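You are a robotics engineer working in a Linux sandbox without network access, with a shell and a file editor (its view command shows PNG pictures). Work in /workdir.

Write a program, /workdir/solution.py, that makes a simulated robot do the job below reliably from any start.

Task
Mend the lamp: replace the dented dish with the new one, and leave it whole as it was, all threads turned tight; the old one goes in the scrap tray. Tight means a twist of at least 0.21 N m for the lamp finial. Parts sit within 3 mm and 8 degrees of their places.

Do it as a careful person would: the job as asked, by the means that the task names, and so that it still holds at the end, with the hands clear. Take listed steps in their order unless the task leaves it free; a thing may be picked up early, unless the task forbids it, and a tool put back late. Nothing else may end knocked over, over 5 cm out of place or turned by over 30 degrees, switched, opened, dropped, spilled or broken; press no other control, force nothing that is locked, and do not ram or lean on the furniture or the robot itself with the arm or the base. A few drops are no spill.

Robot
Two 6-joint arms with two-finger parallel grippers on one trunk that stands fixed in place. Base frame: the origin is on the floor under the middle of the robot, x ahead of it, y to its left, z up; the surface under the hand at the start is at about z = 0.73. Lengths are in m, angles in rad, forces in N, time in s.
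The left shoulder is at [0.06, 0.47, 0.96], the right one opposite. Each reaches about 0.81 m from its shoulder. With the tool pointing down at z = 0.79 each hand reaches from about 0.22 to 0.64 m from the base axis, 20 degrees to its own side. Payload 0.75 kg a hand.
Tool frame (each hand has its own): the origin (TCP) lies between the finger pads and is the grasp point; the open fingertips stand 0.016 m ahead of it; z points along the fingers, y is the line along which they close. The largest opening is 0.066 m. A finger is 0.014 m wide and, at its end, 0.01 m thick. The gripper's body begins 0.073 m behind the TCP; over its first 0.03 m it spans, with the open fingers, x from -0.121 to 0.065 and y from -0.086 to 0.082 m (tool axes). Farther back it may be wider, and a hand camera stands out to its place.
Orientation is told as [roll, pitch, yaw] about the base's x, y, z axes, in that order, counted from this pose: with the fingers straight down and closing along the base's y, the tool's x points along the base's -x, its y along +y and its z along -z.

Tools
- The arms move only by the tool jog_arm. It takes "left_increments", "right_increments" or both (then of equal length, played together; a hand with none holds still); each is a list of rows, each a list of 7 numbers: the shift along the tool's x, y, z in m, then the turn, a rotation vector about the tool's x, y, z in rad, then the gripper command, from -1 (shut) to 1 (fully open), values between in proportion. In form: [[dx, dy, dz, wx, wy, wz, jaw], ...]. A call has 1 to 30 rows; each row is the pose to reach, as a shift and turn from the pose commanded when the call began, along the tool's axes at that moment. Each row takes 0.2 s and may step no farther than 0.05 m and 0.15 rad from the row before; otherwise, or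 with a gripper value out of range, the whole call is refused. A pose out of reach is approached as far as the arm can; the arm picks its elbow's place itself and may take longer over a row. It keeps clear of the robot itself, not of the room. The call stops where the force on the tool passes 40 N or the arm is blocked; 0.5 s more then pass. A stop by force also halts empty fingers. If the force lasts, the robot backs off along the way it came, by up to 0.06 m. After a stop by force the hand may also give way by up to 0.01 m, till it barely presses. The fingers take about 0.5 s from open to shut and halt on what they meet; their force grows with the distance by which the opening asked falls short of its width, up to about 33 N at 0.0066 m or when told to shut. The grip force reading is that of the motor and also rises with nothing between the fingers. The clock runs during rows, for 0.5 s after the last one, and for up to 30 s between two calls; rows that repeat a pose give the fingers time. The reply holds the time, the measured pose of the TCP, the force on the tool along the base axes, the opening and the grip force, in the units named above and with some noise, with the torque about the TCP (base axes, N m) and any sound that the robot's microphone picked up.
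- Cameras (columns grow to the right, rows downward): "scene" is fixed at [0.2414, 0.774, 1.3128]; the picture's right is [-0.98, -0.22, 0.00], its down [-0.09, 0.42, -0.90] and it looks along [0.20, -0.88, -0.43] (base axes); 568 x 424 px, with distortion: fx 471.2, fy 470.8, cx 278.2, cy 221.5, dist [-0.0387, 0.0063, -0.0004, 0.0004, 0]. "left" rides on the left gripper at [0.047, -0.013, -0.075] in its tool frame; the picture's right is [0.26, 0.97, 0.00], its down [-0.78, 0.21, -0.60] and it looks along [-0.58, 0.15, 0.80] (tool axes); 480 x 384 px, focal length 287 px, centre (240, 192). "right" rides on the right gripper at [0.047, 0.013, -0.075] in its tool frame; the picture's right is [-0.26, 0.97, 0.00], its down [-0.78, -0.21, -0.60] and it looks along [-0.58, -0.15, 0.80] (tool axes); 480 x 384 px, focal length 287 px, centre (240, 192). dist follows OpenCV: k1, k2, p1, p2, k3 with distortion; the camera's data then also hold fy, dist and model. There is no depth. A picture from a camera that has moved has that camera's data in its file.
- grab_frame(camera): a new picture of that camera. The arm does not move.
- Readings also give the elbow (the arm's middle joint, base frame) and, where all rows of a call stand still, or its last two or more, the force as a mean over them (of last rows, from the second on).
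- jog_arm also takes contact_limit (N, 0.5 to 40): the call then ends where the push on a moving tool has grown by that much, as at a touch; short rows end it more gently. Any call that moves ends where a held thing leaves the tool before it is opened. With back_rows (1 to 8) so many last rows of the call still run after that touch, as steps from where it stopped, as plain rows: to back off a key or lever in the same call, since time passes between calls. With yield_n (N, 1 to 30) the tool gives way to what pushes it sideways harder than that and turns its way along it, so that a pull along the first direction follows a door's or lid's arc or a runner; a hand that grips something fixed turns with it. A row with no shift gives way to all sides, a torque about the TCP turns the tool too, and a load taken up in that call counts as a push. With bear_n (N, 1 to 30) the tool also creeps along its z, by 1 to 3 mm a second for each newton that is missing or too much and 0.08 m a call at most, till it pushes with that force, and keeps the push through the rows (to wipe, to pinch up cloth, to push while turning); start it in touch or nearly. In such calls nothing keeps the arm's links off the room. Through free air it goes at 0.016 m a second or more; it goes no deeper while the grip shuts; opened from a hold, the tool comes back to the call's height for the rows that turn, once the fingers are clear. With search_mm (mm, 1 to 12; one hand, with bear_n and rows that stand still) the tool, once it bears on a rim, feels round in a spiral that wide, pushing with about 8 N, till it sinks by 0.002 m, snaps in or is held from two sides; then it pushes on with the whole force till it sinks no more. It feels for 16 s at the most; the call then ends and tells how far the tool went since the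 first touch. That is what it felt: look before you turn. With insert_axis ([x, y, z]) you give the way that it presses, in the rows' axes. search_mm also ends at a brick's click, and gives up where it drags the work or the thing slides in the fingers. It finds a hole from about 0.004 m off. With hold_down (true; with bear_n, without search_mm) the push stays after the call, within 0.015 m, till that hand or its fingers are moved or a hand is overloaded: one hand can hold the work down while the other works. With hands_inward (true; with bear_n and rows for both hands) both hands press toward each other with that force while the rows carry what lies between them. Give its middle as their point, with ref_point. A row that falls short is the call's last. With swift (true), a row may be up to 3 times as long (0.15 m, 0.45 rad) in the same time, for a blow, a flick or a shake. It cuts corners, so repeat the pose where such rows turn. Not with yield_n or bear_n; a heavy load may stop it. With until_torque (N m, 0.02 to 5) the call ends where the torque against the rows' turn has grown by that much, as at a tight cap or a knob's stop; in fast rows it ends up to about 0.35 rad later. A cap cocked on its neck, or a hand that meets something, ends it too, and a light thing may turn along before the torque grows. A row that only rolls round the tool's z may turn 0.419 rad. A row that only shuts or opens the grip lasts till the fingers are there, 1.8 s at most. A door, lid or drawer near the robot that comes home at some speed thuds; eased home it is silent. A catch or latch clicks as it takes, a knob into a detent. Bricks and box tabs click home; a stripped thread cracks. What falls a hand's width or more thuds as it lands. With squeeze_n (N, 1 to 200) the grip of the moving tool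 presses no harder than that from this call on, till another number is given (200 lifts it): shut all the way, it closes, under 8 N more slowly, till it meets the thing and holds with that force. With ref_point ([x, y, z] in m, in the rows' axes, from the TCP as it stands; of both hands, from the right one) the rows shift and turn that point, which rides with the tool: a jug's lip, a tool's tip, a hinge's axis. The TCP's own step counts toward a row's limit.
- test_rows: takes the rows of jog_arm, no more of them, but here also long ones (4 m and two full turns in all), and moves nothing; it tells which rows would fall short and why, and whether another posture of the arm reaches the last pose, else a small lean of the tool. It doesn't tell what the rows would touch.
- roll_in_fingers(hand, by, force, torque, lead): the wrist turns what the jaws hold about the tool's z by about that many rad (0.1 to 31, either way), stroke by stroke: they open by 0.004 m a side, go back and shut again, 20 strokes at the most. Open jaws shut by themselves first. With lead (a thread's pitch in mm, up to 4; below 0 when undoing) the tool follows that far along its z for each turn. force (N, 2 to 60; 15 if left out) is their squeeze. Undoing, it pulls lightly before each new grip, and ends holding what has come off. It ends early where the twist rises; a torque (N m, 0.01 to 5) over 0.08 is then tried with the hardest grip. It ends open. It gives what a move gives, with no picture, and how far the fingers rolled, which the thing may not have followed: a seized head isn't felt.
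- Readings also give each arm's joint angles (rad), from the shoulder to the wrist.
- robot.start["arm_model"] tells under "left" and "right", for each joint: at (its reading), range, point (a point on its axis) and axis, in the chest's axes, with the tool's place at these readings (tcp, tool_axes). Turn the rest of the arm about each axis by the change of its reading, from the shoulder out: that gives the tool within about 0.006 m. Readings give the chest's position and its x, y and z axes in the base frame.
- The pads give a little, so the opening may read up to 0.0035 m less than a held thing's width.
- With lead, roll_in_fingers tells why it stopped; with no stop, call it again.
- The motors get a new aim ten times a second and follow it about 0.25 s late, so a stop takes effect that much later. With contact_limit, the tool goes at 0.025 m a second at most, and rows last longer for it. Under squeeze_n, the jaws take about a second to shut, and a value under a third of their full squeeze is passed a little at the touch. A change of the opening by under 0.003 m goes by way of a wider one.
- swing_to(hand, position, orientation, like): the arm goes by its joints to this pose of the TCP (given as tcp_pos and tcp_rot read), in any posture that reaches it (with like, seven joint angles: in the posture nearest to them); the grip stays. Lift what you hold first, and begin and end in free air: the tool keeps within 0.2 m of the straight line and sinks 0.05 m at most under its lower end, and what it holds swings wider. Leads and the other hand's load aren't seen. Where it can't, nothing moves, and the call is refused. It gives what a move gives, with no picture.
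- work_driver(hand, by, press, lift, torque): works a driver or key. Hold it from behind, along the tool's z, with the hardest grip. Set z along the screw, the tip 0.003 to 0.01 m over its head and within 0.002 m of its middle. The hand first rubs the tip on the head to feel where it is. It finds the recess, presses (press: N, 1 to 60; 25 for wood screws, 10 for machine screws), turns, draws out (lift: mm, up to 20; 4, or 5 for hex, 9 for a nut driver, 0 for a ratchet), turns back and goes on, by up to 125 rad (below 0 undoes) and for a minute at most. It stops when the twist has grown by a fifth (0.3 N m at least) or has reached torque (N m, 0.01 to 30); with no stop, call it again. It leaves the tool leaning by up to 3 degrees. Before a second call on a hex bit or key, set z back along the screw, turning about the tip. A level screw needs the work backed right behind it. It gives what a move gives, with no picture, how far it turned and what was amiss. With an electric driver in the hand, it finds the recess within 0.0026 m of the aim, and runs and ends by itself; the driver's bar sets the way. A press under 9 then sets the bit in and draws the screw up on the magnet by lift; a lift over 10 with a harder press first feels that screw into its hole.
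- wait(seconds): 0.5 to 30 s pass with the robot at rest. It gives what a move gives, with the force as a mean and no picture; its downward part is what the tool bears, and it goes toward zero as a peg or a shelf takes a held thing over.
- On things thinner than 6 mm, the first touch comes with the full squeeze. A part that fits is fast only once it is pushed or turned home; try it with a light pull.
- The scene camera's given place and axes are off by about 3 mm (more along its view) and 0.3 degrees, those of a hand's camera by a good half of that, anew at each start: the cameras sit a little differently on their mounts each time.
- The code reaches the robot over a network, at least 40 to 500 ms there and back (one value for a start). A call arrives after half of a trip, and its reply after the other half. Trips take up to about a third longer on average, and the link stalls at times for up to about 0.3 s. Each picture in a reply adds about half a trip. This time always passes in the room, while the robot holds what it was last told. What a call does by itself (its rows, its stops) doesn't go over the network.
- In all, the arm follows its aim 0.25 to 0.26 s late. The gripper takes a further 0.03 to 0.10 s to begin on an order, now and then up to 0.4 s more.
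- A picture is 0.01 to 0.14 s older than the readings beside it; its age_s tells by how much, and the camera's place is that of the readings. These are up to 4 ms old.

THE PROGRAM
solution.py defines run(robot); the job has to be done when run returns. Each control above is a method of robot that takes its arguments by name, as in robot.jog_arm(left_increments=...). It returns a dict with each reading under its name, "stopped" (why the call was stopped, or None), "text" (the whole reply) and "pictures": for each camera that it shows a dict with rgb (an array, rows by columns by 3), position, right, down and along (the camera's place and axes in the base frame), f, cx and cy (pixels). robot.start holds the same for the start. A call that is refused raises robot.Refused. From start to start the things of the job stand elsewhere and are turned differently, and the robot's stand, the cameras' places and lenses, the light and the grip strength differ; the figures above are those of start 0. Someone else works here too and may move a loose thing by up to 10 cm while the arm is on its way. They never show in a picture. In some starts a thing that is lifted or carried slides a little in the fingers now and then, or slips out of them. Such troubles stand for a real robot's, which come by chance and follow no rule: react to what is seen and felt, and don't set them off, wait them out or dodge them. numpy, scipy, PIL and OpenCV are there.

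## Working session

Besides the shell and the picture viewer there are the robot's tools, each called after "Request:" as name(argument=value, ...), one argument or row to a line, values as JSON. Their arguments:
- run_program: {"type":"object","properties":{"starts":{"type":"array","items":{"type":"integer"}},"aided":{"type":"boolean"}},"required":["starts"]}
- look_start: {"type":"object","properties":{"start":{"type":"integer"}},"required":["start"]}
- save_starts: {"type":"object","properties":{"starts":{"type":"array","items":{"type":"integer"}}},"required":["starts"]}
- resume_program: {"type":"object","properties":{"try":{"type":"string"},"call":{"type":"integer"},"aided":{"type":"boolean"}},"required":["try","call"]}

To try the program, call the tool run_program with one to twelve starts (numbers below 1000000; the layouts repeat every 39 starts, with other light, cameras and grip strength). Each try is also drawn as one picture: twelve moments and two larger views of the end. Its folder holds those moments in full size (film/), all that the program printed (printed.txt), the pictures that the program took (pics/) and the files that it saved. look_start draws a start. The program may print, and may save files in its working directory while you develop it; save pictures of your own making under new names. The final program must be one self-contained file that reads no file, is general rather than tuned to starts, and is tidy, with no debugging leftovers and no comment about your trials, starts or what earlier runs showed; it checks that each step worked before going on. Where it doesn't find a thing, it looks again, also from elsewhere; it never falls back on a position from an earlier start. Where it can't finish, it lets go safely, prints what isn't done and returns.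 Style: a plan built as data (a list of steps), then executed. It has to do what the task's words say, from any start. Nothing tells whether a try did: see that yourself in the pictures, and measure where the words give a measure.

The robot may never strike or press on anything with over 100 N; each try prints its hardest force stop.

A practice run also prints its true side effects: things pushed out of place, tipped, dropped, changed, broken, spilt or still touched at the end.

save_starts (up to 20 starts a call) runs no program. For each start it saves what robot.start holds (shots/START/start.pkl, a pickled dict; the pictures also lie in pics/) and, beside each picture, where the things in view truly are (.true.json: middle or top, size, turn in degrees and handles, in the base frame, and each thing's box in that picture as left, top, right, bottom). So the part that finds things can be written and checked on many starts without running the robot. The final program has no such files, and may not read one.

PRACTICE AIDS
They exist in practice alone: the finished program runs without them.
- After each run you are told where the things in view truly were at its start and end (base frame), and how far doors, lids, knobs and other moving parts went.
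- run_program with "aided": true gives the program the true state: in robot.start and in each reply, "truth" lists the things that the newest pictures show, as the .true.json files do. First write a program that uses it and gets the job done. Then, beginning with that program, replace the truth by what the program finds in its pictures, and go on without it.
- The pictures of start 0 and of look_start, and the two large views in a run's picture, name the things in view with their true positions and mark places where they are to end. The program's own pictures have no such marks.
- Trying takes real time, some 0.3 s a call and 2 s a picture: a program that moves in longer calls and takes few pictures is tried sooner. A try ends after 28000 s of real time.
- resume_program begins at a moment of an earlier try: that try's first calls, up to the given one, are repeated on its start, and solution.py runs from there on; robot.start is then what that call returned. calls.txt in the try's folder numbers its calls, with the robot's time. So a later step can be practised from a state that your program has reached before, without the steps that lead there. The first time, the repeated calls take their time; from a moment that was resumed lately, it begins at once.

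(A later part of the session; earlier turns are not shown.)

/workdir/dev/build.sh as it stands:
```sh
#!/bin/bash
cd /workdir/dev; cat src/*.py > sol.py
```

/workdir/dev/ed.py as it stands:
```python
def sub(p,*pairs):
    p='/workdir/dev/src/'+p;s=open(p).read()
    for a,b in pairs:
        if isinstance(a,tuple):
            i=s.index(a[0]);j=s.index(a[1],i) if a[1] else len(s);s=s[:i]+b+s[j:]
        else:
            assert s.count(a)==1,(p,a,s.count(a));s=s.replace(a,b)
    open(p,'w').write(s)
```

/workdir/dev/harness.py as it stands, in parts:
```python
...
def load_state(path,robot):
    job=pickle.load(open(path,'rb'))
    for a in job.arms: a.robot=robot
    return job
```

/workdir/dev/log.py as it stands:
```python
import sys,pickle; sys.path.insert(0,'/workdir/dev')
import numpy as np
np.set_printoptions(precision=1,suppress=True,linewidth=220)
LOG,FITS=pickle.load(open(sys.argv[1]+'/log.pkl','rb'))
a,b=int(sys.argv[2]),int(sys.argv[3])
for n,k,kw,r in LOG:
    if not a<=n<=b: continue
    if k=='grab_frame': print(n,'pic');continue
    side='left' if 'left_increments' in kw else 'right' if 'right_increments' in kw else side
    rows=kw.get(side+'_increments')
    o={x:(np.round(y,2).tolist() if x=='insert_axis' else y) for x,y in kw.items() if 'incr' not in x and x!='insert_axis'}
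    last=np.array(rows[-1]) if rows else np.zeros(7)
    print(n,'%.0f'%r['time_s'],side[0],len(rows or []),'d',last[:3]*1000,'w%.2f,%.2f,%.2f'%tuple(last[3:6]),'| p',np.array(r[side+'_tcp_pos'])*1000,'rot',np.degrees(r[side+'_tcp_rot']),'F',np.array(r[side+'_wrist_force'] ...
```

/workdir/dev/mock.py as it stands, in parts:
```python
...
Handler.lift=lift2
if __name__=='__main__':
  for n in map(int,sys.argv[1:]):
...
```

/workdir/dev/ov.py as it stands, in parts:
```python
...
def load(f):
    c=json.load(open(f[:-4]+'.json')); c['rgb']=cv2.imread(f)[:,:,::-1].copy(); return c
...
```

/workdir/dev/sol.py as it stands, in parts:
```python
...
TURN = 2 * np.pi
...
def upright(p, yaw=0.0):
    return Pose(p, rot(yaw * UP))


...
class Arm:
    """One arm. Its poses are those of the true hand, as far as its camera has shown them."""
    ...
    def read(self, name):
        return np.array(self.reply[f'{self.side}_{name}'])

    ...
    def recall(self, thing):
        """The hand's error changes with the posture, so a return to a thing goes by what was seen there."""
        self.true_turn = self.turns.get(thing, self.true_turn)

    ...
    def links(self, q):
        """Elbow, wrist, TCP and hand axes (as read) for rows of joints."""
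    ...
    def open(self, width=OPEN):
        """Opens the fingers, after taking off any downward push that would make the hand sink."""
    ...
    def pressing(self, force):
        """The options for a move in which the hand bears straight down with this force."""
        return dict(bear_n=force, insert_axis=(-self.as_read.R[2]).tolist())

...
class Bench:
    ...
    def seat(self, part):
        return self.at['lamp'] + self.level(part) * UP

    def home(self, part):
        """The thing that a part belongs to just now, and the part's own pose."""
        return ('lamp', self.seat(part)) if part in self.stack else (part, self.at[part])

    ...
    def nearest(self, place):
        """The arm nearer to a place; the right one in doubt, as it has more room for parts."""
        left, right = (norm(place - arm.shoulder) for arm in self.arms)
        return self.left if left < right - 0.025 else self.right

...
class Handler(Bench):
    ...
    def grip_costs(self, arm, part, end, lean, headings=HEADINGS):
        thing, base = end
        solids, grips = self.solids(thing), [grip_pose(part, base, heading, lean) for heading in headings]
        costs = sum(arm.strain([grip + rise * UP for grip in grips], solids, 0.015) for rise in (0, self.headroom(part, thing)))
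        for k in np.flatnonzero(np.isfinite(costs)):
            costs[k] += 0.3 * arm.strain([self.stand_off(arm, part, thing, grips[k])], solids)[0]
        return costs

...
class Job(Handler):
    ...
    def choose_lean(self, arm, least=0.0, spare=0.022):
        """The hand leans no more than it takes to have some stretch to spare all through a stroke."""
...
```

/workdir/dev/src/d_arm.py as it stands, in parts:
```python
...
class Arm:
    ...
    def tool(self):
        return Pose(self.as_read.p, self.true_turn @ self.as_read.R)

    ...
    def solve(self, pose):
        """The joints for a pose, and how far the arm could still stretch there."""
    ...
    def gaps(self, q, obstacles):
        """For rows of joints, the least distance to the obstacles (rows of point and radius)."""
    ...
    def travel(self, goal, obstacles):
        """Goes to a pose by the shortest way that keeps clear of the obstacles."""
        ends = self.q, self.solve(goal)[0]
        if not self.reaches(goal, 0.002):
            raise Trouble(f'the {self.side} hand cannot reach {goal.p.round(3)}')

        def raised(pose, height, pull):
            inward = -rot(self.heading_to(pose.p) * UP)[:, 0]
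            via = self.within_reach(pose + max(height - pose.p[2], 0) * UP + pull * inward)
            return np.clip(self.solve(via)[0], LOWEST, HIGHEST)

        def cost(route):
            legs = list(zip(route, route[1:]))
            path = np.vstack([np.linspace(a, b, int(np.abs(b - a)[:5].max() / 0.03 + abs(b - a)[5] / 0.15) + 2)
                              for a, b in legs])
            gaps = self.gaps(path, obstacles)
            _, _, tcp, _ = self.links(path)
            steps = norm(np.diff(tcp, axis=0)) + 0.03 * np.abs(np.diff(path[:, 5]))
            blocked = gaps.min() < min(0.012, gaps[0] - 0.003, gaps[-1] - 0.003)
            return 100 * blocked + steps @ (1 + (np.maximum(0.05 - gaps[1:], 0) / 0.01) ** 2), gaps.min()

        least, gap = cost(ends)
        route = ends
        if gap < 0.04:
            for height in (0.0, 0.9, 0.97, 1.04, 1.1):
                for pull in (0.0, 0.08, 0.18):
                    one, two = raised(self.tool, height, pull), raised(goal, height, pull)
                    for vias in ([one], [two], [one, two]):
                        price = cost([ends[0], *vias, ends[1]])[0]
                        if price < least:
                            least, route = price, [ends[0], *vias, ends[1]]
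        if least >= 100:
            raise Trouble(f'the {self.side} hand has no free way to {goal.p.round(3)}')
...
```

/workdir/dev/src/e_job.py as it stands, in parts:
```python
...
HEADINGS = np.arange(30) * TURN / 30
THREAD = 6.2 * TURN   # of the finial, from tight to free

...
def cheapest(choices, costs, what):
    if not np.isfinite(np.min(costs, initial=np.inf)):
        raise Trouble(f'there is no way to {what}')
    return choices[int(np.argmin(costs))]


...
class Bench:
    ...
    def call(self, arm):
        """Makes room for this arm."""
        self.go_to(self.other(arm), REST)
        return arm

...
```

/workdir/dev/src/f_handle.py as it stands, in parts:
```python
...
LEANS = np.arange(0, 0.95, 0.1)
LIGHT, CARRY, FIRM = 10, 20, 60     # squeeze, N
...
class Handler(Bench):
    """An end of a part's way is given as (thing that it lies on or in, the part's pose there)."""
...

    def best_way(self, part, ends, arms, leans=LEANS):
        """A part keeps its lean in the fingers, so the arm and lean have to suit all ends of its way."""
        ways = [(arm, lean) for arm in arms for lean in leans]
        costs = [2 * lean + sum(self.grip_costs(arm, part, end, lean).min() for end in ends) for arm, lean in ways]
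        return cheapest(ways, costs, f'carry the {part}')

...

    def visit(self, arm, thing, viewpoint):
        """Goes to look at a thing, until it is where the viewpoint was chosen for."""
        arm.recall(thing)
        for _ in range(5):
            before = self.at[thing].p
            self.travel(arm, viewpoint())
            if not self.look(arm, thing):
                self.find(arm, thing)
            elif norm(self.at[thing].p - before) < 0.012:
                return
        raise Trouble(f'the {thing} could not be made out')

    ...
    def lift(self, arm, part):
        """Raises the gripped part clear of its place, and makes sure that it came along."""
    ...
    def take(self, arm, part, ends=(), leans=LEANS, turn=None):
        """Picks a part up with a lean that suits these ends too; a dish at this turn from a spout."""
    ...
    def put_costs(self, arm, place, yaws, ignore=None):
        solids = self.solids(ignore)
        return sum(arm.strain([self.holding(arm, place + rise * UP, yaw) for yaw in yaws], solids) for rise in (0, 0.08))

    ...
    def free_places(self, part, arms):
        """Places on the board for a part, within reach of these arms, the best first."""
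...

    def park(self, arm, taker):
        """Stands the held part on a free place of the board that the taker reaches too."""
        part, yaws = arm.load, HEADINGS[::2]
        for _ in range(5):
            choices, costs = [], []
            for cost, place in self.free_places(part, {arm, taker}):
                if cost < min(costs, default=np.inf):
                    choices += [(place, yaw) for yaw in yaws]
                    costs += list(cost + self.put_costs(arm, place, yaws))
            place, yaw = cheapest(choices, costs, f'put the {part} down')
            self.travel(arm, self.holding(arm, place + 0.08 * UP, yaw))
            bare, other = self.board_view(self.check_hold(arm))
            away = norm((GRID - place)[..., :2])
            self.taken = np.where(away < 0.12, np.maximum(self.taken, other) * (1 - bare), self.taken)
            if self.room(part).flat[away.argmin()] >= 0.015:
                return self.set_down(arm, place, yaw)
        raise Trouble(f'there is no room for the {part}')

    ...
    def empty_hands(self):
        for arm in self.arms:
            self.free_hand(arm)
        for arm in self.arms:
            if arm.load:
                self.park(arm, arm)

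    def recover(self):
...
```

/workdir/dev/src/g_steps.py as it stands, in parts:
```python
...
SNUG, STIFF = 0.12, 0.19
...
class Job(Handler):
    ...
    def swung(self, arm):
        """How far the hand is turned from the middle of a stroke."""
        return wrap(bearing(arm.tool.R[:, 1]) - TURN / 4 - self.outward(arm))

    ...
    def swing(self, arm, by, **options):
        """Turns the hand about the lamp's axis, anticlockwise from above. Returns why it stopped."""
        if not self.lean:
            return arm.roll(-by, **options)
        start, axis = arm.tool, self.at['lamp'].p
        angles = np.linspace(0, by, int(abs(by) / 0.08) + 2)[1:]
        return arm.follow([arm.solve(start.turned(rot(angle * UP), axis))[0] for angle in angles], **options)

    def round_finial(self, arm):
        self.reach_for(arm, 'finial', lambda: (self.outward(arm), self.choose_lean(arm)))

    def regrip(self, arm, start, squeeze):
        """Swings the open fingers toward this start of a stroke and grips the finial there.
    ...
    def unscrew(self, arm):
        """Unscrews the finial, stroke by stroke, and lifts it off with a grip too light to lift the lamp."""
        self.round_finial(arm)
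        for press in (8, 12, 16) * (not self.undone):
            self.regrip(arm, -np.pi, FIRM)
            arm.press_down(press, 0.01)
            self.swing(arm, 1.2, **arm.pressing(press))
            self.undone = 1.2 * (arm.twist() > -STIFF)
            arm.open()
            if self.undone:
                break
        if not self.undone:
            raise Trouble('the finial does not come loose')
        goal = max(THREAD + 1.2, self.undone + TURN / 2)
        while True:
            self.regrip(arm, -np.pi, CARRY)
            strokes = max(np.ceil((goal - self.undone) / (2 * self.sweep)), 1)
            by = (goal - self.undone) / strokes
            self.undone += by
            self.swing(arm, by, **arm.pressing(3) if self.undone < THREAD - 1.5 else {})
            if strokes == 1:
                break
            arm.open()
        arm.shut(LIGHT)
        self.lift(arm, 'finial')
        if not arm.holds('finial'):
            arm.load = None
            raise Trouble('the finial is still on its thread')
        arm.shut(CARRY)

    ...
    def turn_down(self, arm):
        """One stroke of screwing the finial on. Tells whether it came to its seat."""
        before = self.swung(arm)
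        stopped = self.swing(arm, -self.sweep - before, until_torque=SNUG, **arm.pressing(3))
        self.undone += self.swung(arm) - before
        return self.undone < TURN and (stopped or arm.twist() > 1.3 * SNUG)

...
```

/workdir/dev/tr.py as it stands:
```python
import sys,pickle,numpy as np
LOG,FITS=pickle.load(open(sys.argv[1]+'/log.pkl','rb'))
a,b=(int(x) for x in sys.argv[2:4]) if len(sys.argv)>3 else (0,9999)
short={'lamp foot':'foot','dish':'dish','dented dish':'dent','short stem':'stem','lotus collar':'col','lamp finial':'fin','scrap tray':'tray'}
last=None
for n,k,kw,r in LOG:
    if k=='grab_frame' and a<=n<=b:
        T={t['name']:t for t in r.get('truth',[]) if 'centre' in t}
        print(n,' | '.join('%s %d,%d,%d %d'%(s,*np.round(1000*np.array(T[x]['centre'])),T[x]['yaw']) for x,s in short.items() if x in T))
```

```bash
cd /workdir; python dev/log.py runs/029_start7 252 301 | cut -c1-175; python dev/log.py runs/029_start22 278 288| cut -c1-175; python dev/tr.py runs/029_start7 0 262 | sed 's/| dish.*| fin/ fin/' | awk '{printf "%s:%s/%s ", $1,$4,$7}'
```

```text
252 601 r 1 d [0. 0. 0.] w0.00,0.00,0.00 | p [415.8 -35.1 967.8] rot [-1.6 -8.5 94.7] F [7.5 6.7 2.6] Tz 0.02 w 65.9  
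253 606 r 20 d [0.5 2.4 5.6] w0.21,0.03,1.55 | p [412.9 -34.6 953.8] rot [-1.  -7.5  5.5] F [ -7.3 -10.7  -2.3] Tz 0.05 w 65.9  
254 pic
255 610 r 5 d [ -3.2  -0.8 -19.9] w-0.04,-0.01,0.01 | p [413.1 -34.  968.9] rot [ 1.2 -8.1  5. ] F [5.4 6.8 2.4] Tz -0.02 w 65.9  
256 612 r 1 d [0. 0. 0.] w0.00,0.00,0.00 | p [413.5 -34.4 969. ] rot [ 1.  -8.1  5. ] F [5.2 7.4 2.8] Tz -0.01 w 28.3 {'squeeze_n': 20} 
257 616 r 20 d [-1.3 -1.1  6. ] w-0.20,0.02,-1.56 | p [415.5 -35.5 968.9] rot [-0.9 -7.8 94.7] F [-5.1 -6.3  0.5] Tz -0.05 w 28.3  
258 618 r 1 d [0. 0. 0.] w0.00,0.00,0.00 | p [416.  -35.5 968.3] rot [-1.  -7.7 94.7] F [6.5 6.8 2.3] Tz 0.05 w 66.0  
259 623 r 20 d [-1.   3.2  0.1] w0.20,-0.00,1.55 | p [412.2 -35.2 967.7] rot [ 1.1 -7.8  5.2] F [-6.  -8.2 -2.6] Tz 0.00 w 66.0  
260 pic
261 626 r 5 d [-2.2  0.8 -6.5] w-0.00,-0.01,0.00 | p [413.4 -32.7 970.1] rot [ 0.5 -8.2  4.7] F [5.8 7.5 3. ] Tz -0.02 w 66.0  
262 627 r 5 d [ 0.  -1.1  1.8] w-0.00,0.00,-0.00 | p [413.  -33.6 966.6] rot [ 0.6 -7.6  5.3] F [0.8 1.1 0.1] Tz -0.05 w 66.0  
263 629 r 5 d [-0.9 -0.2 -1.6] w0.00,-0.01,0.01 | p [414.  -34.2 968.8] rot [ 0.5 -8.   4.9] F [-1.  -1.2 -0.3] Tz 0.00 w 66.0  
264 631 r 1 d [0. 0. 0.] w0.00,0.00,0.00 | p [414.3 -34.8 972.3] rot [ 0.3 -8.1  4.6] F [-7.4 -8.6 -4.1] Tz 0.06 w 28.2 {'squeeze_n': 20} 
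265 636 r 20 d [-1.4  0.4  6.1] w-0.20,0.01,-1.55 | p [414.9 -34.1 969.3] rot [-1.3 -7.8 94.6] F [ -9.  -11.7  -2.9] Tz -0.05 w 28.2  
266 638 r 1 d [0. 0. 0.] w0.00,0.00,0.00 | p [415.3 -34.  969.3] rot [-1.  -7.6 94.6] F [-10.8 -12.7  -2.7] Tz -0.03 w 28.4 {'squeeze_n': 10} 
267 640 r 7 d [ -3.4   0.3 -26.4] w0.01,-0.01,0.00 | p [415.3 -34.7 991.7] rot [-1.1 -7.6 94.7] F [1.2 2.5 3.6] Tz 0.03 w 21.9  
268 pic
269 642 l 1 d [0. 0. 0.] w0.00,0.00,0.00 | p [ 269.8  418.5 1117. ] rot [ 0.4 -0.7 -0.1] F [ 0.2  0.7 -0.2] Tz 0.03 w 65.7  
270 642 l 1 d [0. 0. 0.] w0.00,0.00,0.00 | p [ 269.8  418.5 1117. ] rot [ 0.4 -0.7 -0.1] F [-0.6 -0.3 -0.1] Tz 0.02 w 65.7  
271 644 r 1 d [0. 0. 0.] w0.00,0.00,0.00 | p [415.8 -34.5 991.5] rot [-1.3 -7.6 94.7] F [6.6 6.4 4.2] Tz 0.02 w 47.9  
272 646 r 9 d [ -0.7  -1.4 -74.4] w0.06,-0.06,-0.01 | p [ 417.8  -44.3 1061.9] rot [ -4.8 -11.   95. ] F [-3.7 -6.1 -4.1] Tz 0.01 w 47.9  
273 648 r 1 d [0. 0. 0.] w0.00,0.00,0.00 | p [ 417.3  -44.4 1065.6] rot [ -5.  -11.3  95.1] F [-7.2 -9.  -5.4] Tz -0.05 w 66.1  
274 651 r 13 d [-0.8  9.5 20.4] w0.06,0.08,0.81 | p [ 409.   -38.8 1039.4] rot [-0.3 -8.  48.2] F [5.7 7.1 1.7] Tz -0.01 w 66.1  
275 pic
276 656 r 5 d [ 2.3 -2.3 -6. ] w-0.00,-0.00,-0.05 | p [ 406.8  -42.2 1051.1] rot [-0.4 -8.7 50.8] F [-7.8 -8.8 -5.3] Tz -0.03 w 66.1  
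277 pic
278 660 r 10 d [ 3.2 -1.3 83.9] w0.00,0.01,-0.00 | p [414.4 -36.  968.7] rot [-0.4 -8.1 51. ] F [1.9 1.9 2.2] Tz -0.02 w 66.1  
279 pic
280 665 r 11 d [0.4 1.5 5.6] w0.10,0.01,0.80 | p [414.6 -35.9 964.8] rot [ 0.6 -7.9  4.7] F [ -8.4 -11.2  -3.6] Tz 0.01 w 66.1  
281 pic
282 668 r 5 d [-0.3  1.5 -9.5] w-0.01,-0.01,-0.00 | p [414.1 -34.3 963.5] rot [ 0.3 -8.1  4.8] F [ 9.6 13.   2.6] Tz -0.01 w 66.1  
283 670 r 5 d [-0.2  0.5 -4.9] w-0.01,0.00,-0.00 | p [411.9 -33.6 970.1] rot [ 0.9 -7.8  5.3] F [-0.5  1.3 -1.6] Tz -0.02 w 66.1  
284 672 r 5 d [-1.4 -0.4  1.9] w0.01,-0.01,0.01 | p [414.5 -34.9 971.6] rot [ 0.7 -8.6  4.4] F [ 0.6  0.4 -0.9] Tz -0.02 w 66.1  
285 674 r 5 d [1.3 1.1 3. ] w-0.00,0.01,-0.01 | p [412.5 -33.3 968.8] rot [ 0.8 -7.8  4.9] F [-1.4  0.3 -0.9] Tz -0.05 w 66.1  
286 675 r 5 d [-0.9 -0.7  0.5] w0.00,-0.01,0.00 | p [414.2 -34.4 964.3] rot [ 0.4 -8.2  5. ] F [-0.1  0.2 -2.6] Tz 0.01 w 66.1  
287 677 r 5 d [-0.   0.6 -4.1] w-0.00,0.00,0.00 | p [412.5 -33.5 971.9] rot [ 0.9 -7.9  4.8] F [-1.8 -3.3 -1.7] Tz -0.01 w 66.1  
288 679 r 5 d [-0.5 -0.5  3.6] w0.00,-0.00,-0.00 | p [414.4 -34.7 966.7] rot [ 0.4 -8.3  4.9] F [-5.3 -6.5 -3.4] Tz 0.05 w 66.1  
289 681 r 1 d [0. 0. 0.] w0.00,0.00,0.00 | p [414.2 -34.3 969.6] rot [ 0.6 -8.3  4.9] F [-7.  -8.3 -0.3] Tz 0.04 w 28.0 {'squeeze_n': 20} 
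290 686 r 20 d [-0.7 -0.2  5.9] w-0.20,0.01,-1.56 | p [415.6 -34.7 968.5] rot [-1.2 -7.6 95.3] F [-11.  -13.5   0.1] Tz -0.04 w 27.9  
291 687 r 1 d [0. 0. 0.] w0.00,0.00,0.00 | p [416.1 -34.7 968.2] rot [-1.3 -7.6 95.3] F [2.2 2.8 0.8] Tz -0.01 w 66.0  
292 692 r 20 d [-0.3  2.8 -0. ] w0.20,0.00,1.56 | p [413.6 -35.3 968.5] rot [ 0.7 -8.   5.3] F [ -7.6 -13.   -2.8] Tz 0.09 w 66.0  
293 pic
294 695 r 5 d [-0.9  0.6 -5.5] w-0.01,-0.00,0.01 | p [414.2 -33.5 970.8] rot [ 0.8 -8.1  4.7] F [-6.9 -9.7 -3.5] Tz 0.05 w 66.0  
295 697 r 5 d [ 0.6 -0.3  2.4] w0.00,0.00,-0.00 | p [413.8 -33.5 970.4] rot [ 0.6 -8.   4.6] F [1.8 1.4 2.2] Tz -0.02 w 66.0  
296 699 r 1 d [0. 0. 0.] w0.00,0.00,0.00 | p [414.5 -33.9 971.2] rot [ 0.6 -8.1  4.6] F [ -9.2 -11.7   0.6] Tz 0.05 w 27.9 {'squeeze_n': 20} 
297 704 r 20 d [-0.5 -0.6  5.9] w-0.20,0.01,-1.56 | p [415.5 -34.6 969.9] rot [-0.9 -7.9 94.9] F [ -8.8 -11.5   0.2] Tz -0.01 w 27.9  
298 706 r 1 d [0. 0. 0.] w0.00,0.00,0.00 | p [415.6 -34.5 970. ] rot [-0.9 -7.8 95.1] F [-8.  -9.8 -0.1] Tz 0.01 w 28.3 {'squeeze_n': 10} 
299 708 r 7 d [ -3.5   0.3 -26.4] w0.01,-0.01,0.00 | p [415.1 -34.6 987.2] rot [-0.6 -7.3 95. ] F [-4.5 -4.3 -4. ] Tz 0.00 w 28.3  
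300 pic
301 710 r 1 d [0. 0. 0.] w0.00,0.00,0.00 | p [415.9 -33.7 985. ] rot [-0.7 -7.5 95. ] F [ 9.7 10.   3. ] Tz 0.00 w 27.9 {'squeeze_n': 20} 
278 629 r 1 d [0. 0. 0.] w0.00,0.00,0.00 | p [ 521.1 -111.6  957.9] rot [ -1.5 -14.5  82.5] F [-5.7 -4.9 -0.4] Tz -0.02 w 65.8  
279 633 r 20 d [-3.5  4.9  6.9] w0.50,0.01,1.49 | p [ 515.8 -106.2  949.9] rot [ -4.5 -19.   -6.1] F [-10.  -10.4  -1.7] Tz 0.08 w 65.8  
280 pic
281 637 r 6 d [-12.2  -2.2 -24.4] w-0.02,-0.02,0.01 | p [ 518.7 -105.2  971.2] rot [ -4.1 -19.8  -5.9] F [6.3 6.7 1.6] Tz -0.04 w 65.8  
282 639 r 5 d [-0.3 -1.2  0.2] w0.00,0.00,0.01 | p [ 518.6 -106.3  971.9] rot [ -4.4 -19.8  -6.5] F [-6.7 -6.8 -3.3] Tz 0.02 w 65.8  
283 641 r 1 d [0. 0. 0.] w0.00,0.00,0.00 | p [ 518.3 -106.6  970.4] rot [ -4.2 -19.5  -6.7] F [0.8 0.6 0.1] Tz -0.02 w 28.0 {'squeeze_n': 20} 
284 646 r 20 d [-2.  -3.   7.4] w-0.49,0.01,-1.50 | p [ 521.9 -110.   971.1] rot [ -2.  -13.9  82.7] F [-12.1  -7.7  -3.8] Tz -0.04 w 28.0  
285 647 r 1 d [0. 0. 0.] w0.00,0.00,0.00 | p [ 521.6 -110.4  971.5] rot [ -1.8 -13.9  82.7] F [-12.3  -7.   -3.2] Tz -0.01 w 66.2  
286 652 r 20 d [-3.9  4.2  0.7] w0.49,0.01,1.50 | p [ 520.2 -108.6  971. ] rot [ -4.5 -19.4  -6.6] F [-10.7 -11.5  -2.5] Tz 0.09 w 66.2  
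287 pic
288 659 r 5 d [-0.5  0.3 -6.5] w-0.02,-0.01,-0.00 | p [ 518.2 -105.5  967. ] rot [ -4.  -19.6  -6.3] F [ 4.4  4.4 -0.8] Tz 0.06 w 66.2  
4:-38/-38 6:-38/-38 8:-38/-38 10:-38/-38 13:-38/-38 15:-38/-38 21:-38/-38 31:-37/31 39:-37/120 49:-37/-151 59:-37/-62 67:-36/27 77:-36/116 85:-36/-154 93:-35/-65 104:-35/24 116:-35/113 124:-35/-158 131:-35/-70 139:-35/19 147:-35/108 158:-34/-163 170:-34/-74 184:-34/16 195:-34/105 205:-34/-165 214:-34/-76 224:-34/14 234:-33/104 245:-33/-166 254:-33/-76 260:-33/14 
```

```bash
cd /workdir; cat > dev/turns.py <<'EOF'
import sys,pickle,numpy as np
for d in sys.argv[1:]:
    LOG,FITS=pickle.load(open(d+'/log.pkl','rb'))
    out=[];tot=0;last=None;z=None;seq=[]
    for n,k,kw,r in LOG:
        T={t['name']:t for t in r.get('truth',[]) if 'centre' in t}
        if k=='grab_frame' and 'lamp finial' in T and 'lamp foot' in T:
            f,g=T['lamp foot'],T['lamp finial']
            on=np.hypot(*np.subtract(f['centre'],g['centre'])[:2])<.002 and g['centre'][2]<.9745
            seq.append((n,on,(g['yaw']-f['yaw']+180)%360-180,round(1000*g['centre'][2])))
    prev=None;s=''
    for n,on,y,z in seq:
        if on and (prev is None or abs((y-prev+180)%360-180)>4): s+=' %d:%d@%d'%(n,y,z%100)
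        if not on and prev is not None: s+=' |'
        prev=y if on else None
    print(d,s[:700] if len(s)<700 else s[:60]+' ... '+s[s.index('|')-50:s.index('|')+90]+' ... '+s[-90:])
EOF
python dev/turns.py runs/029_start{48,1,7} runs/025_*
```

```text
runs/029_start48  4:0@67 29:65@67 41:-27@68 49:-113@69 61:163@69 70:83@70 80:4@71 86:-73@72 92:-148@72 | 274:156@73 276:-158@72 287:-107@71 296:-53@70 304:0@69 314:53@69 321:107@68 333:159@67 354:146@67 369:140@67
runs/029_start1  5:0@67 33:68@67 42:157@67 55:-114@68 62:-24@68 72:65@68 84:154@68 97:-117@69 109:-28@69 118:61@69 126:149@69 134:-122@69 145:-35@70 152:54@70 161:141@70 174:-130@70 182:-40@71 190:48@71 200:137@71 214:-134@71 226:-45@72 237:42@72 245:131@72 256:-140@72 270:-51@73 281:39@73 | 468:124@73 470:33@73 481:-58@72 491:-145@72 499:124@72 508:33@72 517:-53@71 526:-143@71 534:128@71 547:37@71 556:-53@70 564:-144@70 573:126@70 585:41@70 596:-48@69 606:-138@69 614:132@69 622:42@69 634:-46@68 642:-136@68 656:133@68 664:43@68 678:-47@67 688:-136@67 700:135@67 727:111@67
runs/029_start7  4:0@67 31:68@67 39:157@67 49:-114@68 59:-25@68 67:63@68 77:152@68 85:-118@69 93:-30@69 104:59@69 116:148@69 124:-123@69 131:-35@70 139:54@70 147:143@70 158:-129@70 170:-40@71 184:50@71 195:139@71 205:-131@71 214:-42@72 224:48@72 234:137@72 245:-133@72 254:-43@73 260:47@73 268:139@73 293:-130@73 | 484:-46@73 486:-137@73 501:133@72 510:41@72 518:-50@72 528:-142@72 537:127@71 547:35@71 560:-57@71 571:-149@71 579:120@70 590:29@70 598:-63@70 607:-154@70 615:115@69 622:23@69 631:-69@69 640:-160@69 650:108@68 664:17@68 674:-74@68 688:-166@68 698:103@67 708:12@67 722:-23@67 758:-62@67
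runs/025_start41  5:0@67 29:68@67 37:-14@68 50:-97@69 56:-178@69 64:101@70 75:18@71 84:-65@72 93:-146@72 | 272:-146@72 281:-99@71 290:-51@70 300:-6@70 308:42@69 316:91@68 329:139@67 340:111@67 361:94@67
runs/025_start42  4:0@67 39:67@67 47:-15@68 55:-96@69 67:-179@69 76:100@70 89:18@71 98:-63@72 105:-145@72 | 294:-141@72 307:-96@71 320:-49@70 327:-3@69 337:43@68 349:89@68 356:162@67 378:157@67
runs/025_start43  5:0@67 35:67@67 48:-14@68 60:-96@69 70:-178@69 79:101@70 90:20@71 99:-63@72 108:-144@72 | 299:-149@72 308:-101@71 318:-56@70 327:-8@69 338:37@68 351:84@68 362:161@67 378:153@67
runs/025_start45  5:0@67 28:67@67 37:-16@68 46:-98@69 57:-179@69 71:99@70 84:18@71 96:-63@72 107:-145@72 |
runs/025_start48  4:0@67 33:64@67 43:-24@68 53:-109@69 62:168@69 72:80@70 81:-1@71 89:-84@72 98:-165@72 |
runs/025_start49  4:0@67 30:68@67 38:-13@68 45:-95@69 55:-177@69 66:101@70 75:20@71 83:-62@72 94:-143@72 | 292:-124@72 301:-78@71 309:-32@70 314:16@69 322:62@69 331:109@68 342:164@67
runs/025_start52  4:0@67 32:68@67 45:-14@68 54:-95@69 66:-178@69 74:101@70 84:19@71 92:-61@72 100:-143@72 | 277:-30@72 287:20@71 295:66@70 305:112@69 314:157@68 321:-157@68 332:-85@67 352:-92@67
runs/025_start53  4:0@67 30:65@67 39:-16@68 48:-97@69 57:-178@69 65:100@70 71:19@71 84:-63@72 92:-144@72 | 298:-115@72 308:-67@71 315:-22@70 323:23@69 331:71@69 339:116@68 351:179@67 369:174@67
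runs/025_start54  5:0@67 31:68@67 40:-15@68 48:-98@69 55:-180@69 66:99@70 74:17@71 84:-68@72 95:-146@72 | 285:-141@72 292:-87@71 300:-38@70 312:8@69 320:56@69 329:103@68 344:165@67 371:157@67
runs/025_start59  4:0@67 31:68@67 36:-14@68 47:-95@69 61:179@69 70:99@70 80:18@71 92:-63@72 106:-144@72 | 309:111@72 316:162@71 328:-151@70 334:-102@69 341:-56@69 349:-6@68 360:54@67 382:48@67
runs/025_start62  4:0@67 31:68@67 44:-13@68 51:-95@69 60:-179@69 67:100@70 73:18@71 79:-63@72 88:-144@72 | 258:-129@72 281:-81@71 291:-35@70 300:9@69 308:55@69 318:101@68 328:175@67 345:157@67
runs/025_start74  4:0@67 35:68@67 43:-18@68 53:-101@69 62:175@69 72:88@70 79:6@71 91:-75@72 100:-154@72 | 312:-145@72 326:-96@71 335:-43@70 342:14@69 350:69@69 358:121@68 370:33@67 378:-55@67 385:-143@67 396:168@67 422:149@67
```

```bash
cd /workdir; grep -E "=====|seen . finial|PRINT" runs/029_start25/dev.txt | cut -c1-140 | head -40; ls runs/029_start25/state; cat > /tmp/a.py <<'EOF'
import sys;sys.path.insert(0,'/workdir/dev')
import harness as H,sol,glob
from sol import *
np.set_printoptions(precision=3,suppress=True,linewidth=200)
fs=sorted(glob.glob('runs/029_start25/state/*.pkl'))
for f in fs[8:11]:
    job=H.load_state(f,None);print(f,{k:v.p for k,v in job.at.items()})
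    arm=job.nearest(job.at['lamp'].p);arm.recall('lamp');print(arm.side,job.choose_lean(arm))
    for lean in (0,.12,.16,.2,.3):
        print(lean,job.grip_costs(arm,'finial',job.home('finial'),lean).min(),job.grip_costs(arm,'finial',('lamp',job.seat('finial')),lean).min())
EOF
python /tmp/a.py
```

```text
  0     0 ===== find the lamp, the new dish and the tray
 10    30 ===== unscrew the finial
271   581  seen l finial [302.9 198.4 746.5] err [2.9 0.4 1.5] E [-3.6  2.  -0. ]
271   581 ===== take off the collar
290   620 ===== take off the short stem
313   664 ===== lay the dented dish in the tray
344   725 ===== put on the new dish
376   799 ===== put on the short stem
401   856 ===== put on the collar
421   897 ===== screw on the finial
424   911  seen l finial [302.9 200.8 745.2] err [2.9 1.8 0.2] E [-3.4  1.8 -0. ]
426   914  seen l finial [302.1 200.2 745.4] err [2.1 1.2 0.4] E [-3.   1.6 -0. ]
440   942  seen l finial [301.7 159.3 745. ] err [ 4.7  1.3 -0. ] E [-3.3  1.3 -0.1]
441   950 PRINT Could not screw on the finial: there is no way to carry the finial
441   950 ===== screw on the finial
447   959  seen l finial [300.4 160.  744.9] err [ 3.4  2.  -0.1] E [-3.4  1.7 -0. ]
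449   962  seen l finial [299.5 159.8 745.1] err [2.5 1.8 0.1] E [-3.1  1.6 -0. ]
464   992  seen l finial [302.7 158.6 744.8] err [ 4.7  1.6 -0.2] E [-3.4  1.2 -0.1]
465   999 PRINT Could not screw on the finial: there is no way to carry the finial
465   999 ===== screw on the finial
471  1011  seen l finial [302.8 158.7 744.8] err [ 4.8  1.7 -0.2] E [-3.8  1.1 -0.1]
473  1014  seen l finial [300.9 159.2 745.1] err [2.9 2.2 0.1] E [-3.5  0.9 -0.1]
486  1036  seen l finial [302.6 156.4 745. ] err [ 4.6  1.4 -0. ] E [-3.6  1.  -0.1]
487  1044 PRINT Could not screw on the finial: there is no way to carry the finial
487  1044 ===== screw on the finial
493  1055  seen l finial [302.9 156.5 745.1] err [4.9 1.5 0.1] E [-3.9  1.  -0.1]
495  1058  seen l finial [300.7 157.3 745. ] err [2.7 2.3 0. ] E [-3.5  0.9 -0.1]
510  1084  seen l finial [303.6 159.  745.1] err [4.6 1.  0.1] E [-3.6  1.1 -0.1]
511  1092 PRINT Could not screw on the finial: there is no way to carry the finial
511  1092 ===== screw on the finial
517  1103  seen l finial [303.9 159.  744.9] err [ 4.9  1.  -0.1] E [-3.9  1.  -0.1]
519  1106  seen l finial [301.9 159.5 745. ] err [ 2.9  1.5 -0. ] E [-3.5  0.9 -0.1]
531  1127  seen l finial [304.3 157.8 745.1] err [4.3 0.8 0.1] E [-3.6  1.1 -0.1]
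532  1135 PRINT Could not screw on the finial: there is no way to carry the finial
532  1135 ===== let go
536  1138 PRINT Not done: screw on the finial; tighten the finial; take the hands away
000.pkl
010.pkl
271.pkl
290.pkl
313.pkl
344.pkl
376.pkl
401.pkl
421.pkl
441.pkl
465.pkl
487.pkl
511.pkl
532.pkl
runs/029_start25/state/421.pkl {'lamp': array([ 0.349, -0.001,  0.746]), 'tray': array([0.45 , 0.252, 0.744]), 'finial': array([0.303, 0.198, 0.746]), 'dented dish': array([0.455, 0.248, 0.749])}
right 0.12
0 inf inf
0.12 inf 0.11945770505379702
0.16 inf 0.07125534620950541
0.2 inf 0.038036655876986306
0.3 inf 0.0372952624236975
runs/029_start25/state/441.pkl {'lamp': array([ 0.349, -0.001,  0.746]), 'tray': array([0.45 , 0.252, 0.744]), 'dented dish': array([0.455, 0.248, 0.749]), 'finial': array([0.302, 0.159, 0.745])}
right 0.12
0 inf inf
0.12 inf 0.11945770505379702
0.16 inf 0.07125534620950541
0.2 inf 0.038036655876986306
0.3 inf 0.0372952624236975
runs/029_start25/state/465.pkl {'lamp': array([ 0.349, -0.001,  0.746]), 'tray': array([0.45 , 0.252, 0.744]), 'dented dish': array([0.455, 0.248, 0.749]), 'finial': array([0.303, 0.159, 0.745])}
right 0.12
0 inf inf
0.12 inf 0.11945770505379702
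0.16 inf 0.07125534620950541
0.2 inf 0.038036655876986306
0.3 inf 0.0372952624236975
```

```bash
cd /workdir; grep -l "left the tool" runs/*/dev.txt; for r in runs/022_start9 runs/025_start45 runs/025_start53 runs/029_start7; do n=$(grep -m1 "STOP.*left the tool" $r/dev.txt | awk '{print $1}'); echo $r $n; python dev/log.py $r $((n-5)) $n | cut -c1-200; python dev/tr.py $r $n $((n+14)) | head -2; done
```

```text
runs/022_start22/dev.txt
runs/022_start35/dev.txt
runs/022_start8/dev.txt
runs/022_start9/dev.txt
runs/025_start45/dev.txt
runs/025_start53/dev.txt
runs/027_start49/dev.txt
runs/029_start7/dev.txt
runs/022_start9 101
96 225 r 5 d [ 1.1 -0.8  2.3] w0.00,0.00,0.00 | p [ 347.5 -157.9  946.1] rot [-0.2  2.4 47.8] F [1.9 1.9 0.8] Tz 0.00 w 66.1  
97 226 r 5 d [1.2 1.5 0.4] w-0.01,0.01,-0.00 | p [ 344.6 -158.3  945.5] rot [ 0.3  3.  48.1] F [0.6 0.5 0.4] Tz 0.01 w 66.1  
98 228 r 1 d [0. 0. 0.] w0.00,0.00,0.00 | p [ 344.5 -158.2  945.4] rot [ 0.3  3.  48.2] F [0.2 0.5 1.6] Tz -0.01 w 41.7 {'squeeze_n': 20} 
99 231 r 11 d [  2.4   0.2 -44.9] w0.00,0.00,0.00 | p [ 343.7 -159.   986.8] rot [ 0.3  3.3 48.2] F [ 2.3  3.  -0.4] Tz -0.01 w 41.6  
100 pic
101 235 r 19 d [ 100.2 -265.4  143.1] w0.01,-0.01,0.79 | p [ 411.9 -223.2  972.1] rot [-0.6  3.5 33.7] F [-2.8 -0.9 -3.5] Tz -0.02 w 7.4  stopped in row 8 (right hand): the held thing left
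108 foot 342,-149,847 -77 | dish 502,-239,765 35 | dent 342,-149,867 -77 | stem 342,-149,905 -77 | col 480,-236,775 -101 | fin 372,-345,771 169 | tray 467,149,757 -90
109 foot 342,-149,847 -77 | dish 502,-239,765 35 | dent 342,-149,867 -77 | stem 342,-149,905 -77 | col 480,-236,775 -101 | fin 372,-345,771 169 | tray 467,149,757 -90
runs/025_start45 120
115 257 r 13 d [0. 0. 0.] w0.00,0.00,-4.87 | p [376.4 -49.4 965.6] rot [  2.3  -0.4 174.6] F [2.1 5.1 5.3] Tz -0.03 w 28.3  
116 258 r 1 d [0. 0. 0.] w0.00,0.00,0.00 | p [377.2 -50.  968. ] rot [  2.3  -0.4 174.7] F [-6.6 -8.2 -4.3] Tz -0.05 w 28.5 {'squeeze_n': 10} 
117 260 r 7 d [ -0.1   0.8 -20.8] w-0.00,0.00,0.00 | p [377.6 -50.  988.8] rot [  2.1  -0.3 174.7] F [-3.7 -4.9 -2.7] Tz 0.02 w 28.5  
118 pic
119 262 r 1 d [0. 0. 0.] w0.00,0.00,0.00 | p [377.6 -50.  988.8] rot [  2.1  -0.3 174.6] F [-2.4 -2.6 -1.8] Tz 0.00 w 28.0 {'squeeze_n': 20} 
120 266 r 26 d [146.4  88.7 116.4] w0.01,-0.00,2.02 | p [ 398.5  -53.9 1068.6] rot [ -7.7   4.  162.7] F [10.2 13.2  6.7] Tz 0.03 w 0.0  stopped in row 8 (right hand): the held thing left
127 foot 374,-45,847 -134 | dish 367,-321,765 -16 | dent 374,-45,867 -134 | stem 374,-45,905 -134 | col 374,-45,932 -134 | fin 429,89,757 -162 | tray 457,255,757 -89
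128 foot 374,-45,847 -134 | dish 367,-321,765 -16 | dent 374,-45,867 -134 | stem 374,-45,905 -134 | col 374,-45,932 -134 | fin 429,89,757 -162 | tray 457,255,757 -89
runs/025_start53 264
259 pic
260 554 r 5 d [-1.7  0.1 -0.3] w-0.00,-0.00,0.00 | p [ 458.9 -355.1  766.9] rot [ 1.3 -0.7 24. ] F [-3.5 -0.7 -0.8] Tz -0.07 w 65.6  
261 556 r 1 d [0. 0. 0.] w0.00,0.00,0.00 | p [ 458.9 -355.4  767. ] rot [ 1.3 -0.7 24. ] F [ 1.7  0.7 -0.2] Tz -0.04 w 28.3 {'squeeze_n': 20} 
262 559 r 10 d [ -0.5   0.9 -42. ] w-0.00,0.00,-0.00 | p [ 459.2 -355.7  804.3] rot [ 1.2 -0.4 23.8] F [ 5.9  1.4 -3.1] Tz -0.06 w 28.3  
263 pic
264 562 r 26 d [  90.7  122.7 -158.8] w-0.01,-0.01,-1.98 | p [ 381.8 -373.4  908. ] rot [ 1.1 -1.3 27.9] F [-1.  -0.5  2.8] Tz -0.01 w 0.2  stopped in row 8 (right hand): the held thing left
271 foot 354,-181,847 -52 | dish 354,-181,867 -124 | dent 459,157,769 76 | stem 355,-181,905 -52 | col 354,-182,932 -51 | fin 432,-366,771 -48
272 foot 354,-181,847 -52 | dish 354,-181,867 -124 | dent 459,157,769 76 | stem 355,-181,905 -52 | col 354,-182,932 -51 | fin 432,-366,771 -48
runs/029_start7 361
356 pic
357 843 l 5 d [-0.8 -1.   0.9] w0.00,0.00,0.00 | p [412.5 -44.  890.7] rot [  2.8 -24.6 -61.4] F [-1.5  2.2 -0.7] Tz -0.01 w 52.1  
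358 844 l 5 d [-1.  -2.   0.4] w0.00,-0.00,-0.01 | p [410.9 -46.9 893.1] rot [  2.5 -24.8 -60.9] F [-1.1  1.5  0.7] Tz 0.04 w 52.1  
359 846 l 5 d [1.6 0.8 2. ] w-0.00,0.00,0.00 | p [412.1 -46.4 890.3] rot [  2.6 -25.  -60.9] F [-1.   2.2 -0.1] Tz -0.02 w 52.1  
360 848 l 1 d [0. 0. 0.] w0.00,0.00,0.00 | p [412.6 -46.  890.3] rot [  2.5 -25.  -60.8] F [ 3.2 -5.8  2.2] Tz 0.02 w 26.0 {'squeeze_n': 20} 
361 852 l 21 d [ -51.1    4.8 -109.6] w0.00,0.00,0.00 | p [412.1 -46.2 999.5] rot [  2.4 -24.5 -61. ] F [ 4.7 -7.1  3.5] Tz 0.01 w 0.0  stopped in row 18 (left hand): the held thing left
369 foot 416,-38,847 -33 | dish 432,-222,765 70 | dent 416,-38,867 -41 | stem 286,-222,763 -78 | col 343,-347,754 -53 | fin 466,-366,771 -165 | tray 417,203,757 -90
372 foot 416,-38,847 -33 | dish 432,-222,765 70 | dent 416,-38,867 -41 | stem 286,-222,763 -78 | col 343,-347,754 -53 | fin 466,-366,771 -165 | tray 417,203,757 -90
```

```bash
cd /workdir/dev; PYTHONPATH=. python - <<'EOF'
from ed import sub
sub('e_job.py',("THREAD = 6.2 * TURN   #","THREAD = 6 * TURN     #"))
sub('g_steps.py',
(("        goal = max(THREAD + 1.2","        self.lift(arm, 'finial')"),'''        last = THREAD - 1.2 * self.sweep      # the last stroke spans the thread's end, past which the finial is loose
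        while self.undone < last - 0.15:
            self.regrip(arm, -np.pi, CARRY)
            self.stroke(arm, min(2 * self.sweep, last - self.undone), **arm.pressing(3))
            arm.open()
        self.regrip(arm, -np.pi, LIGHT)
        self.stroke(arm, 2 * self.sweep)
'''),
("    def round_finial(self, arm):",'''    def stroke(self, arm, by, **options):
        """Swings with the finial in the fingers, and counts how far it went. Returns why it stopped."""
        before = self.swung(arm)
        stopped = self.swing(arm, by, **options)
        self.undone += self.swung(arm) - before
        return stopped

    def round_finial(self, arm):'''),
('''        before = self.swung(arm)
        stopped = self.swing(arm, -self.sweep - before, until_torque=SNUG, **arm.pressing(3))
        self.undone += self.swung(arm) - before
''','''        stopped = self.stroke(arm, -self.sweep - self.swung(arm), until_torque=SNUG, **arm.pressing(3))
'''),
("            self.park(arm, arm)\n","            self.park(arm)\n"),
)
sub('f_handle.py',
(("    def best_way","    def visit"),'''    def way_costs(self, arm, part, ends, leans):
        """A part keeps its lean in the fingers, so the arm and lean have to suit all ends of its way."""
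        return [2 * lean + sum(self.grip_costs(arm, part, end, lean).min() for end in ends) for lean in leans]

    def best_way(self, part, ends, arms, leans=LEANS):
        costs = np.ravel([self.way_costs(arm, part, ends, leans) for arm in arms])
        return cheapest([(arm, lean) for arm in arms for lean in leans], costs, f'carry the {part}')

    def carrier(self, part, end, arms, leans):
        """The arm that takes the part to this end. If none can, the part is first put within reach."""
        try:
            arm = self.best_way(part, [self.home(part), end], arms, leans)[0]
        except Trouble:
            arm = self.best_way(part, [end], arms, leans)[0]
            giver = self.call(self.best_way(part, [self.home(part)], self.arms)[0])
            self.take(giver, part)
            self.park(giver, arm, lambda place: min(self.way_costs(arm, part, [(part, upright(place)), end], leans)))
        return self.call(arm)

'''),
('''    def park(self, arm, taker):
        """Stands the held part on a free place of the board that the taker reaches too."""''',
'''    def park(self, arm, taker=None, onward=lambda place: 0):
        """Stands the held part on a free place of the board. onward tells what a place costs its next taker."""'''),
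("self.free_places(part, {arm, taker})","self.free_places(part, {arm, taker or arm})"),
("costs += list(cost + self.put_costs(arm, place, yaws))","costs += list(cost + onward(place) + self.put_costs(arm, place, yaws))"),
("                self.park(arm, arm)\n","                self.park(arm)\n"),
)
EOF
bash build.sh
python - <<'EOF'
s=open('/workdir/dev/mock.py').read()
s=s.replace("if __name__=='__main__':","""fo=Arm.follow
def fo2(s,path,*a,**k):
    if s.load and k.get('relax') and not a and len(path)<5:
        q=np.vstack([np.linspace(a,b,12) for a,b in zip([s.q,*path],path)]);z=s.links(q)[2][:,2]
        if abs(z[0]-z[-1])>.05: s.robot.job.notes.append('^%d'%(1000*(z.max()-max(z[0],z[-1]))))
    return fo(s,path,*a,**k)
Arm.follow=fo2
def sr(s,arm): pass
Handler.sight_rod=sr
if __name__=='__main__':""")
open('/workdir/dev/mock.py','w').write(s)
EOF
cd ..; (OMP_NUM_THREADS=1 python dev/mock.py 0 6 25 & OMP_NUM_THREADS=1 python dev/mock.py 16 3 22; wait)
```

```text
0 ok t=514 calls=198 pics=58 cpu=30 fin:r0.00 ^53 [0.47 -0.31 gap 113] col:r0.00 ^51 [0.40 -0.40 gap 79] sho:r0.00 ^46 [0.59 -0.31 gap 80] den:l0.70 ^91 [0.51 0.16 gap -132] new:r0.10 ^28 sho:r0.00 ^38 col:r0.00 ^42 fin:r0.00 ^2
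16 ok t=962 calls=332 pics=91 cpu=35 fin:r0.36 ^111 [0.50 -0.17 gap 114] col:r0.30 ^49 [0.50 -0.29 gap 82] sho:r0.30 ^44 [0.38 -0.28 gap 81] den:l0.20 ^43 [0.42 0.21 gap -132] new:r0.30 ^34 sho:r0.30 ^4 col:r0.30 ^41 fin:r0.36 ^42
6 ok t=516 calls=200 pics=58 cpu=38 fin:r0.00 ^53 [0.48 -0.22 gap 82] col:r0.00 ^51 [0.52 -0.31 gap 65] sho:r0.00 ^106 [0.52 -0.15 gap 45] den:l0.30 ^93 [0.46 0.26 gap -132] new:r0.00 ^33 sho:r0.20 ^37 col:r0.00 ^43 fin:r0.00 ^3
3 ok t=546 calls=205 pics=58 cpu=38 fin:r0.00 ^53 [0.51 -0.24 gap 79] col:r0.00 ^50 [0.30 -0.27 gap 45] sho:r0.00 ^47 [0.52 -0.15 gap 50] den:l0.50 ^92 [0.42 0.25 gap -132] new:r0.00 ^32 sho:r0.00 ^38 col:r0.00 ^54 fin:r0.00 ^2
25 ok t=959 calls=330 pics=91 cpu=46 fin:r0.12 ^51 [0.52 -0.21 gap 83] col:r0.10 ^50 [0.53 -0.31 gap 67] sho:r0.10 ^45 [0.31 -0.17 gap 49] den:l0.10 ^94 [0.46 0.25 gap -132] new:r0.10 ^32 sho:r0.10 ^17 col:r0.10 ^42 fin:r0.12 ^43
22 ok t=989 calls=341 pics=96 cpu=53 fin:r0.28 ^52 [0.52 -0.31 gap 122] col:r0.20 ^50 [0.41 -0.36 gap 69] sho:r0.20 ^44 [0.31 -0.10 gap 71] den:r0.20 ^34 [0.36 0.04 gap 80] den:l0.00 [0.46 0.23 gap -132] new:r0.20 ^17 sho:r0.20 ^36 col:r0.20 ^42 fin:r0.28 ^50
```

```bash
cd /workdir/dev; PYTHONPATH=. python - <<'EOF'
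from ed import sub
sub('d_arm.py',("(np.maximum(0.05 - gaps[1:], 0) / 0.01) ** 2), gaps.min()","(np.maximum(ample - gaps[1:], 0) / 0.01) ** 2), gaps.min()"),
("        ends = self.q, self.solve(goal)[0]\n","        ends, ample = (self.q, self.solve(goal)[0]), 0.033 if self.load else 0.05\n"),
("        if gap < 0.04:\n            for height in (0.0, 0.9, 0.97, 1.04, 1.1):","        if gap < 0.8 * ample:\n            for height in (0.0, max(self.tool.p[2], goal.p[2]) + 0.01, 0.9, 0.97, 1.04, 1.1):"))
EOF
bash build.sh
cd ..; (OMP_NUM_THREADS=1 python dev/mock.py 0 6  & OMP_NUM_THREADS=1 python dev/mock.py 16 3 ; wait)
```

```text
0 ok t=511 calls=198 pics=58 cpu=46 fin:r0.00 ^52 [0.47 -0.31 gap 113] col:r0.00 ^10 [0.40 -0.40 gap 79] sho:r0.00 ^45 [0.59 -0.31 gap 80] den:l0.70 ^10 [0.51 0.16 gap -132] new:r0.10 ^10 sho:r0.00 ^38 col:r0.00 ^2 fin:r0.00 ^0
16 ok t=959 calls=332 pics=91 cpu=53 fin:r0.36 ^10 [0.50 -0.17 gap 114] col:r0.30 ^10 [0.50 -0.29 gap 82] sho:r0.30 ^10 [0.38 -0.28 gap 81] den:l0.20 ^10 [0.42 0.21 gap -132] new:r0.30 ^10 sho:r0.30 ^4 col:r0.30 ^3 fin:r0.36 ^0
6 ok t=510 calls=200 pics=58 cpu=50 fin:r0.00 ^11 [0.48 -0.22 gap 82] col:r0.00 ^10 [0.52 -0.31 gap 65] sho:r0.00 ^45 [0.52 -0.15 gap 45] den:l0.30 ^10 [0.46 0.26 gap -132] new:r0.00 ^10 sho:r0.20 ^0 col:r0.00 ^4 fin:r0.00 ^0
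3 ok t=537 calls=205 pics=58 cpu=50 fin:r0.00 ^52 [0.51 -0.24 gap 79] col:r0.00 ^9 [0.30 -0.27 gap 45] sho:r0.00 ^46 [0.52 -0.15 gap 50] den:l0.50 ^10 [0.42 0.25 gap -132] new:r0.00 ^26 sho:r0.00 ^0 col:r0.00 ^2 fin:r0.00 ^0
```

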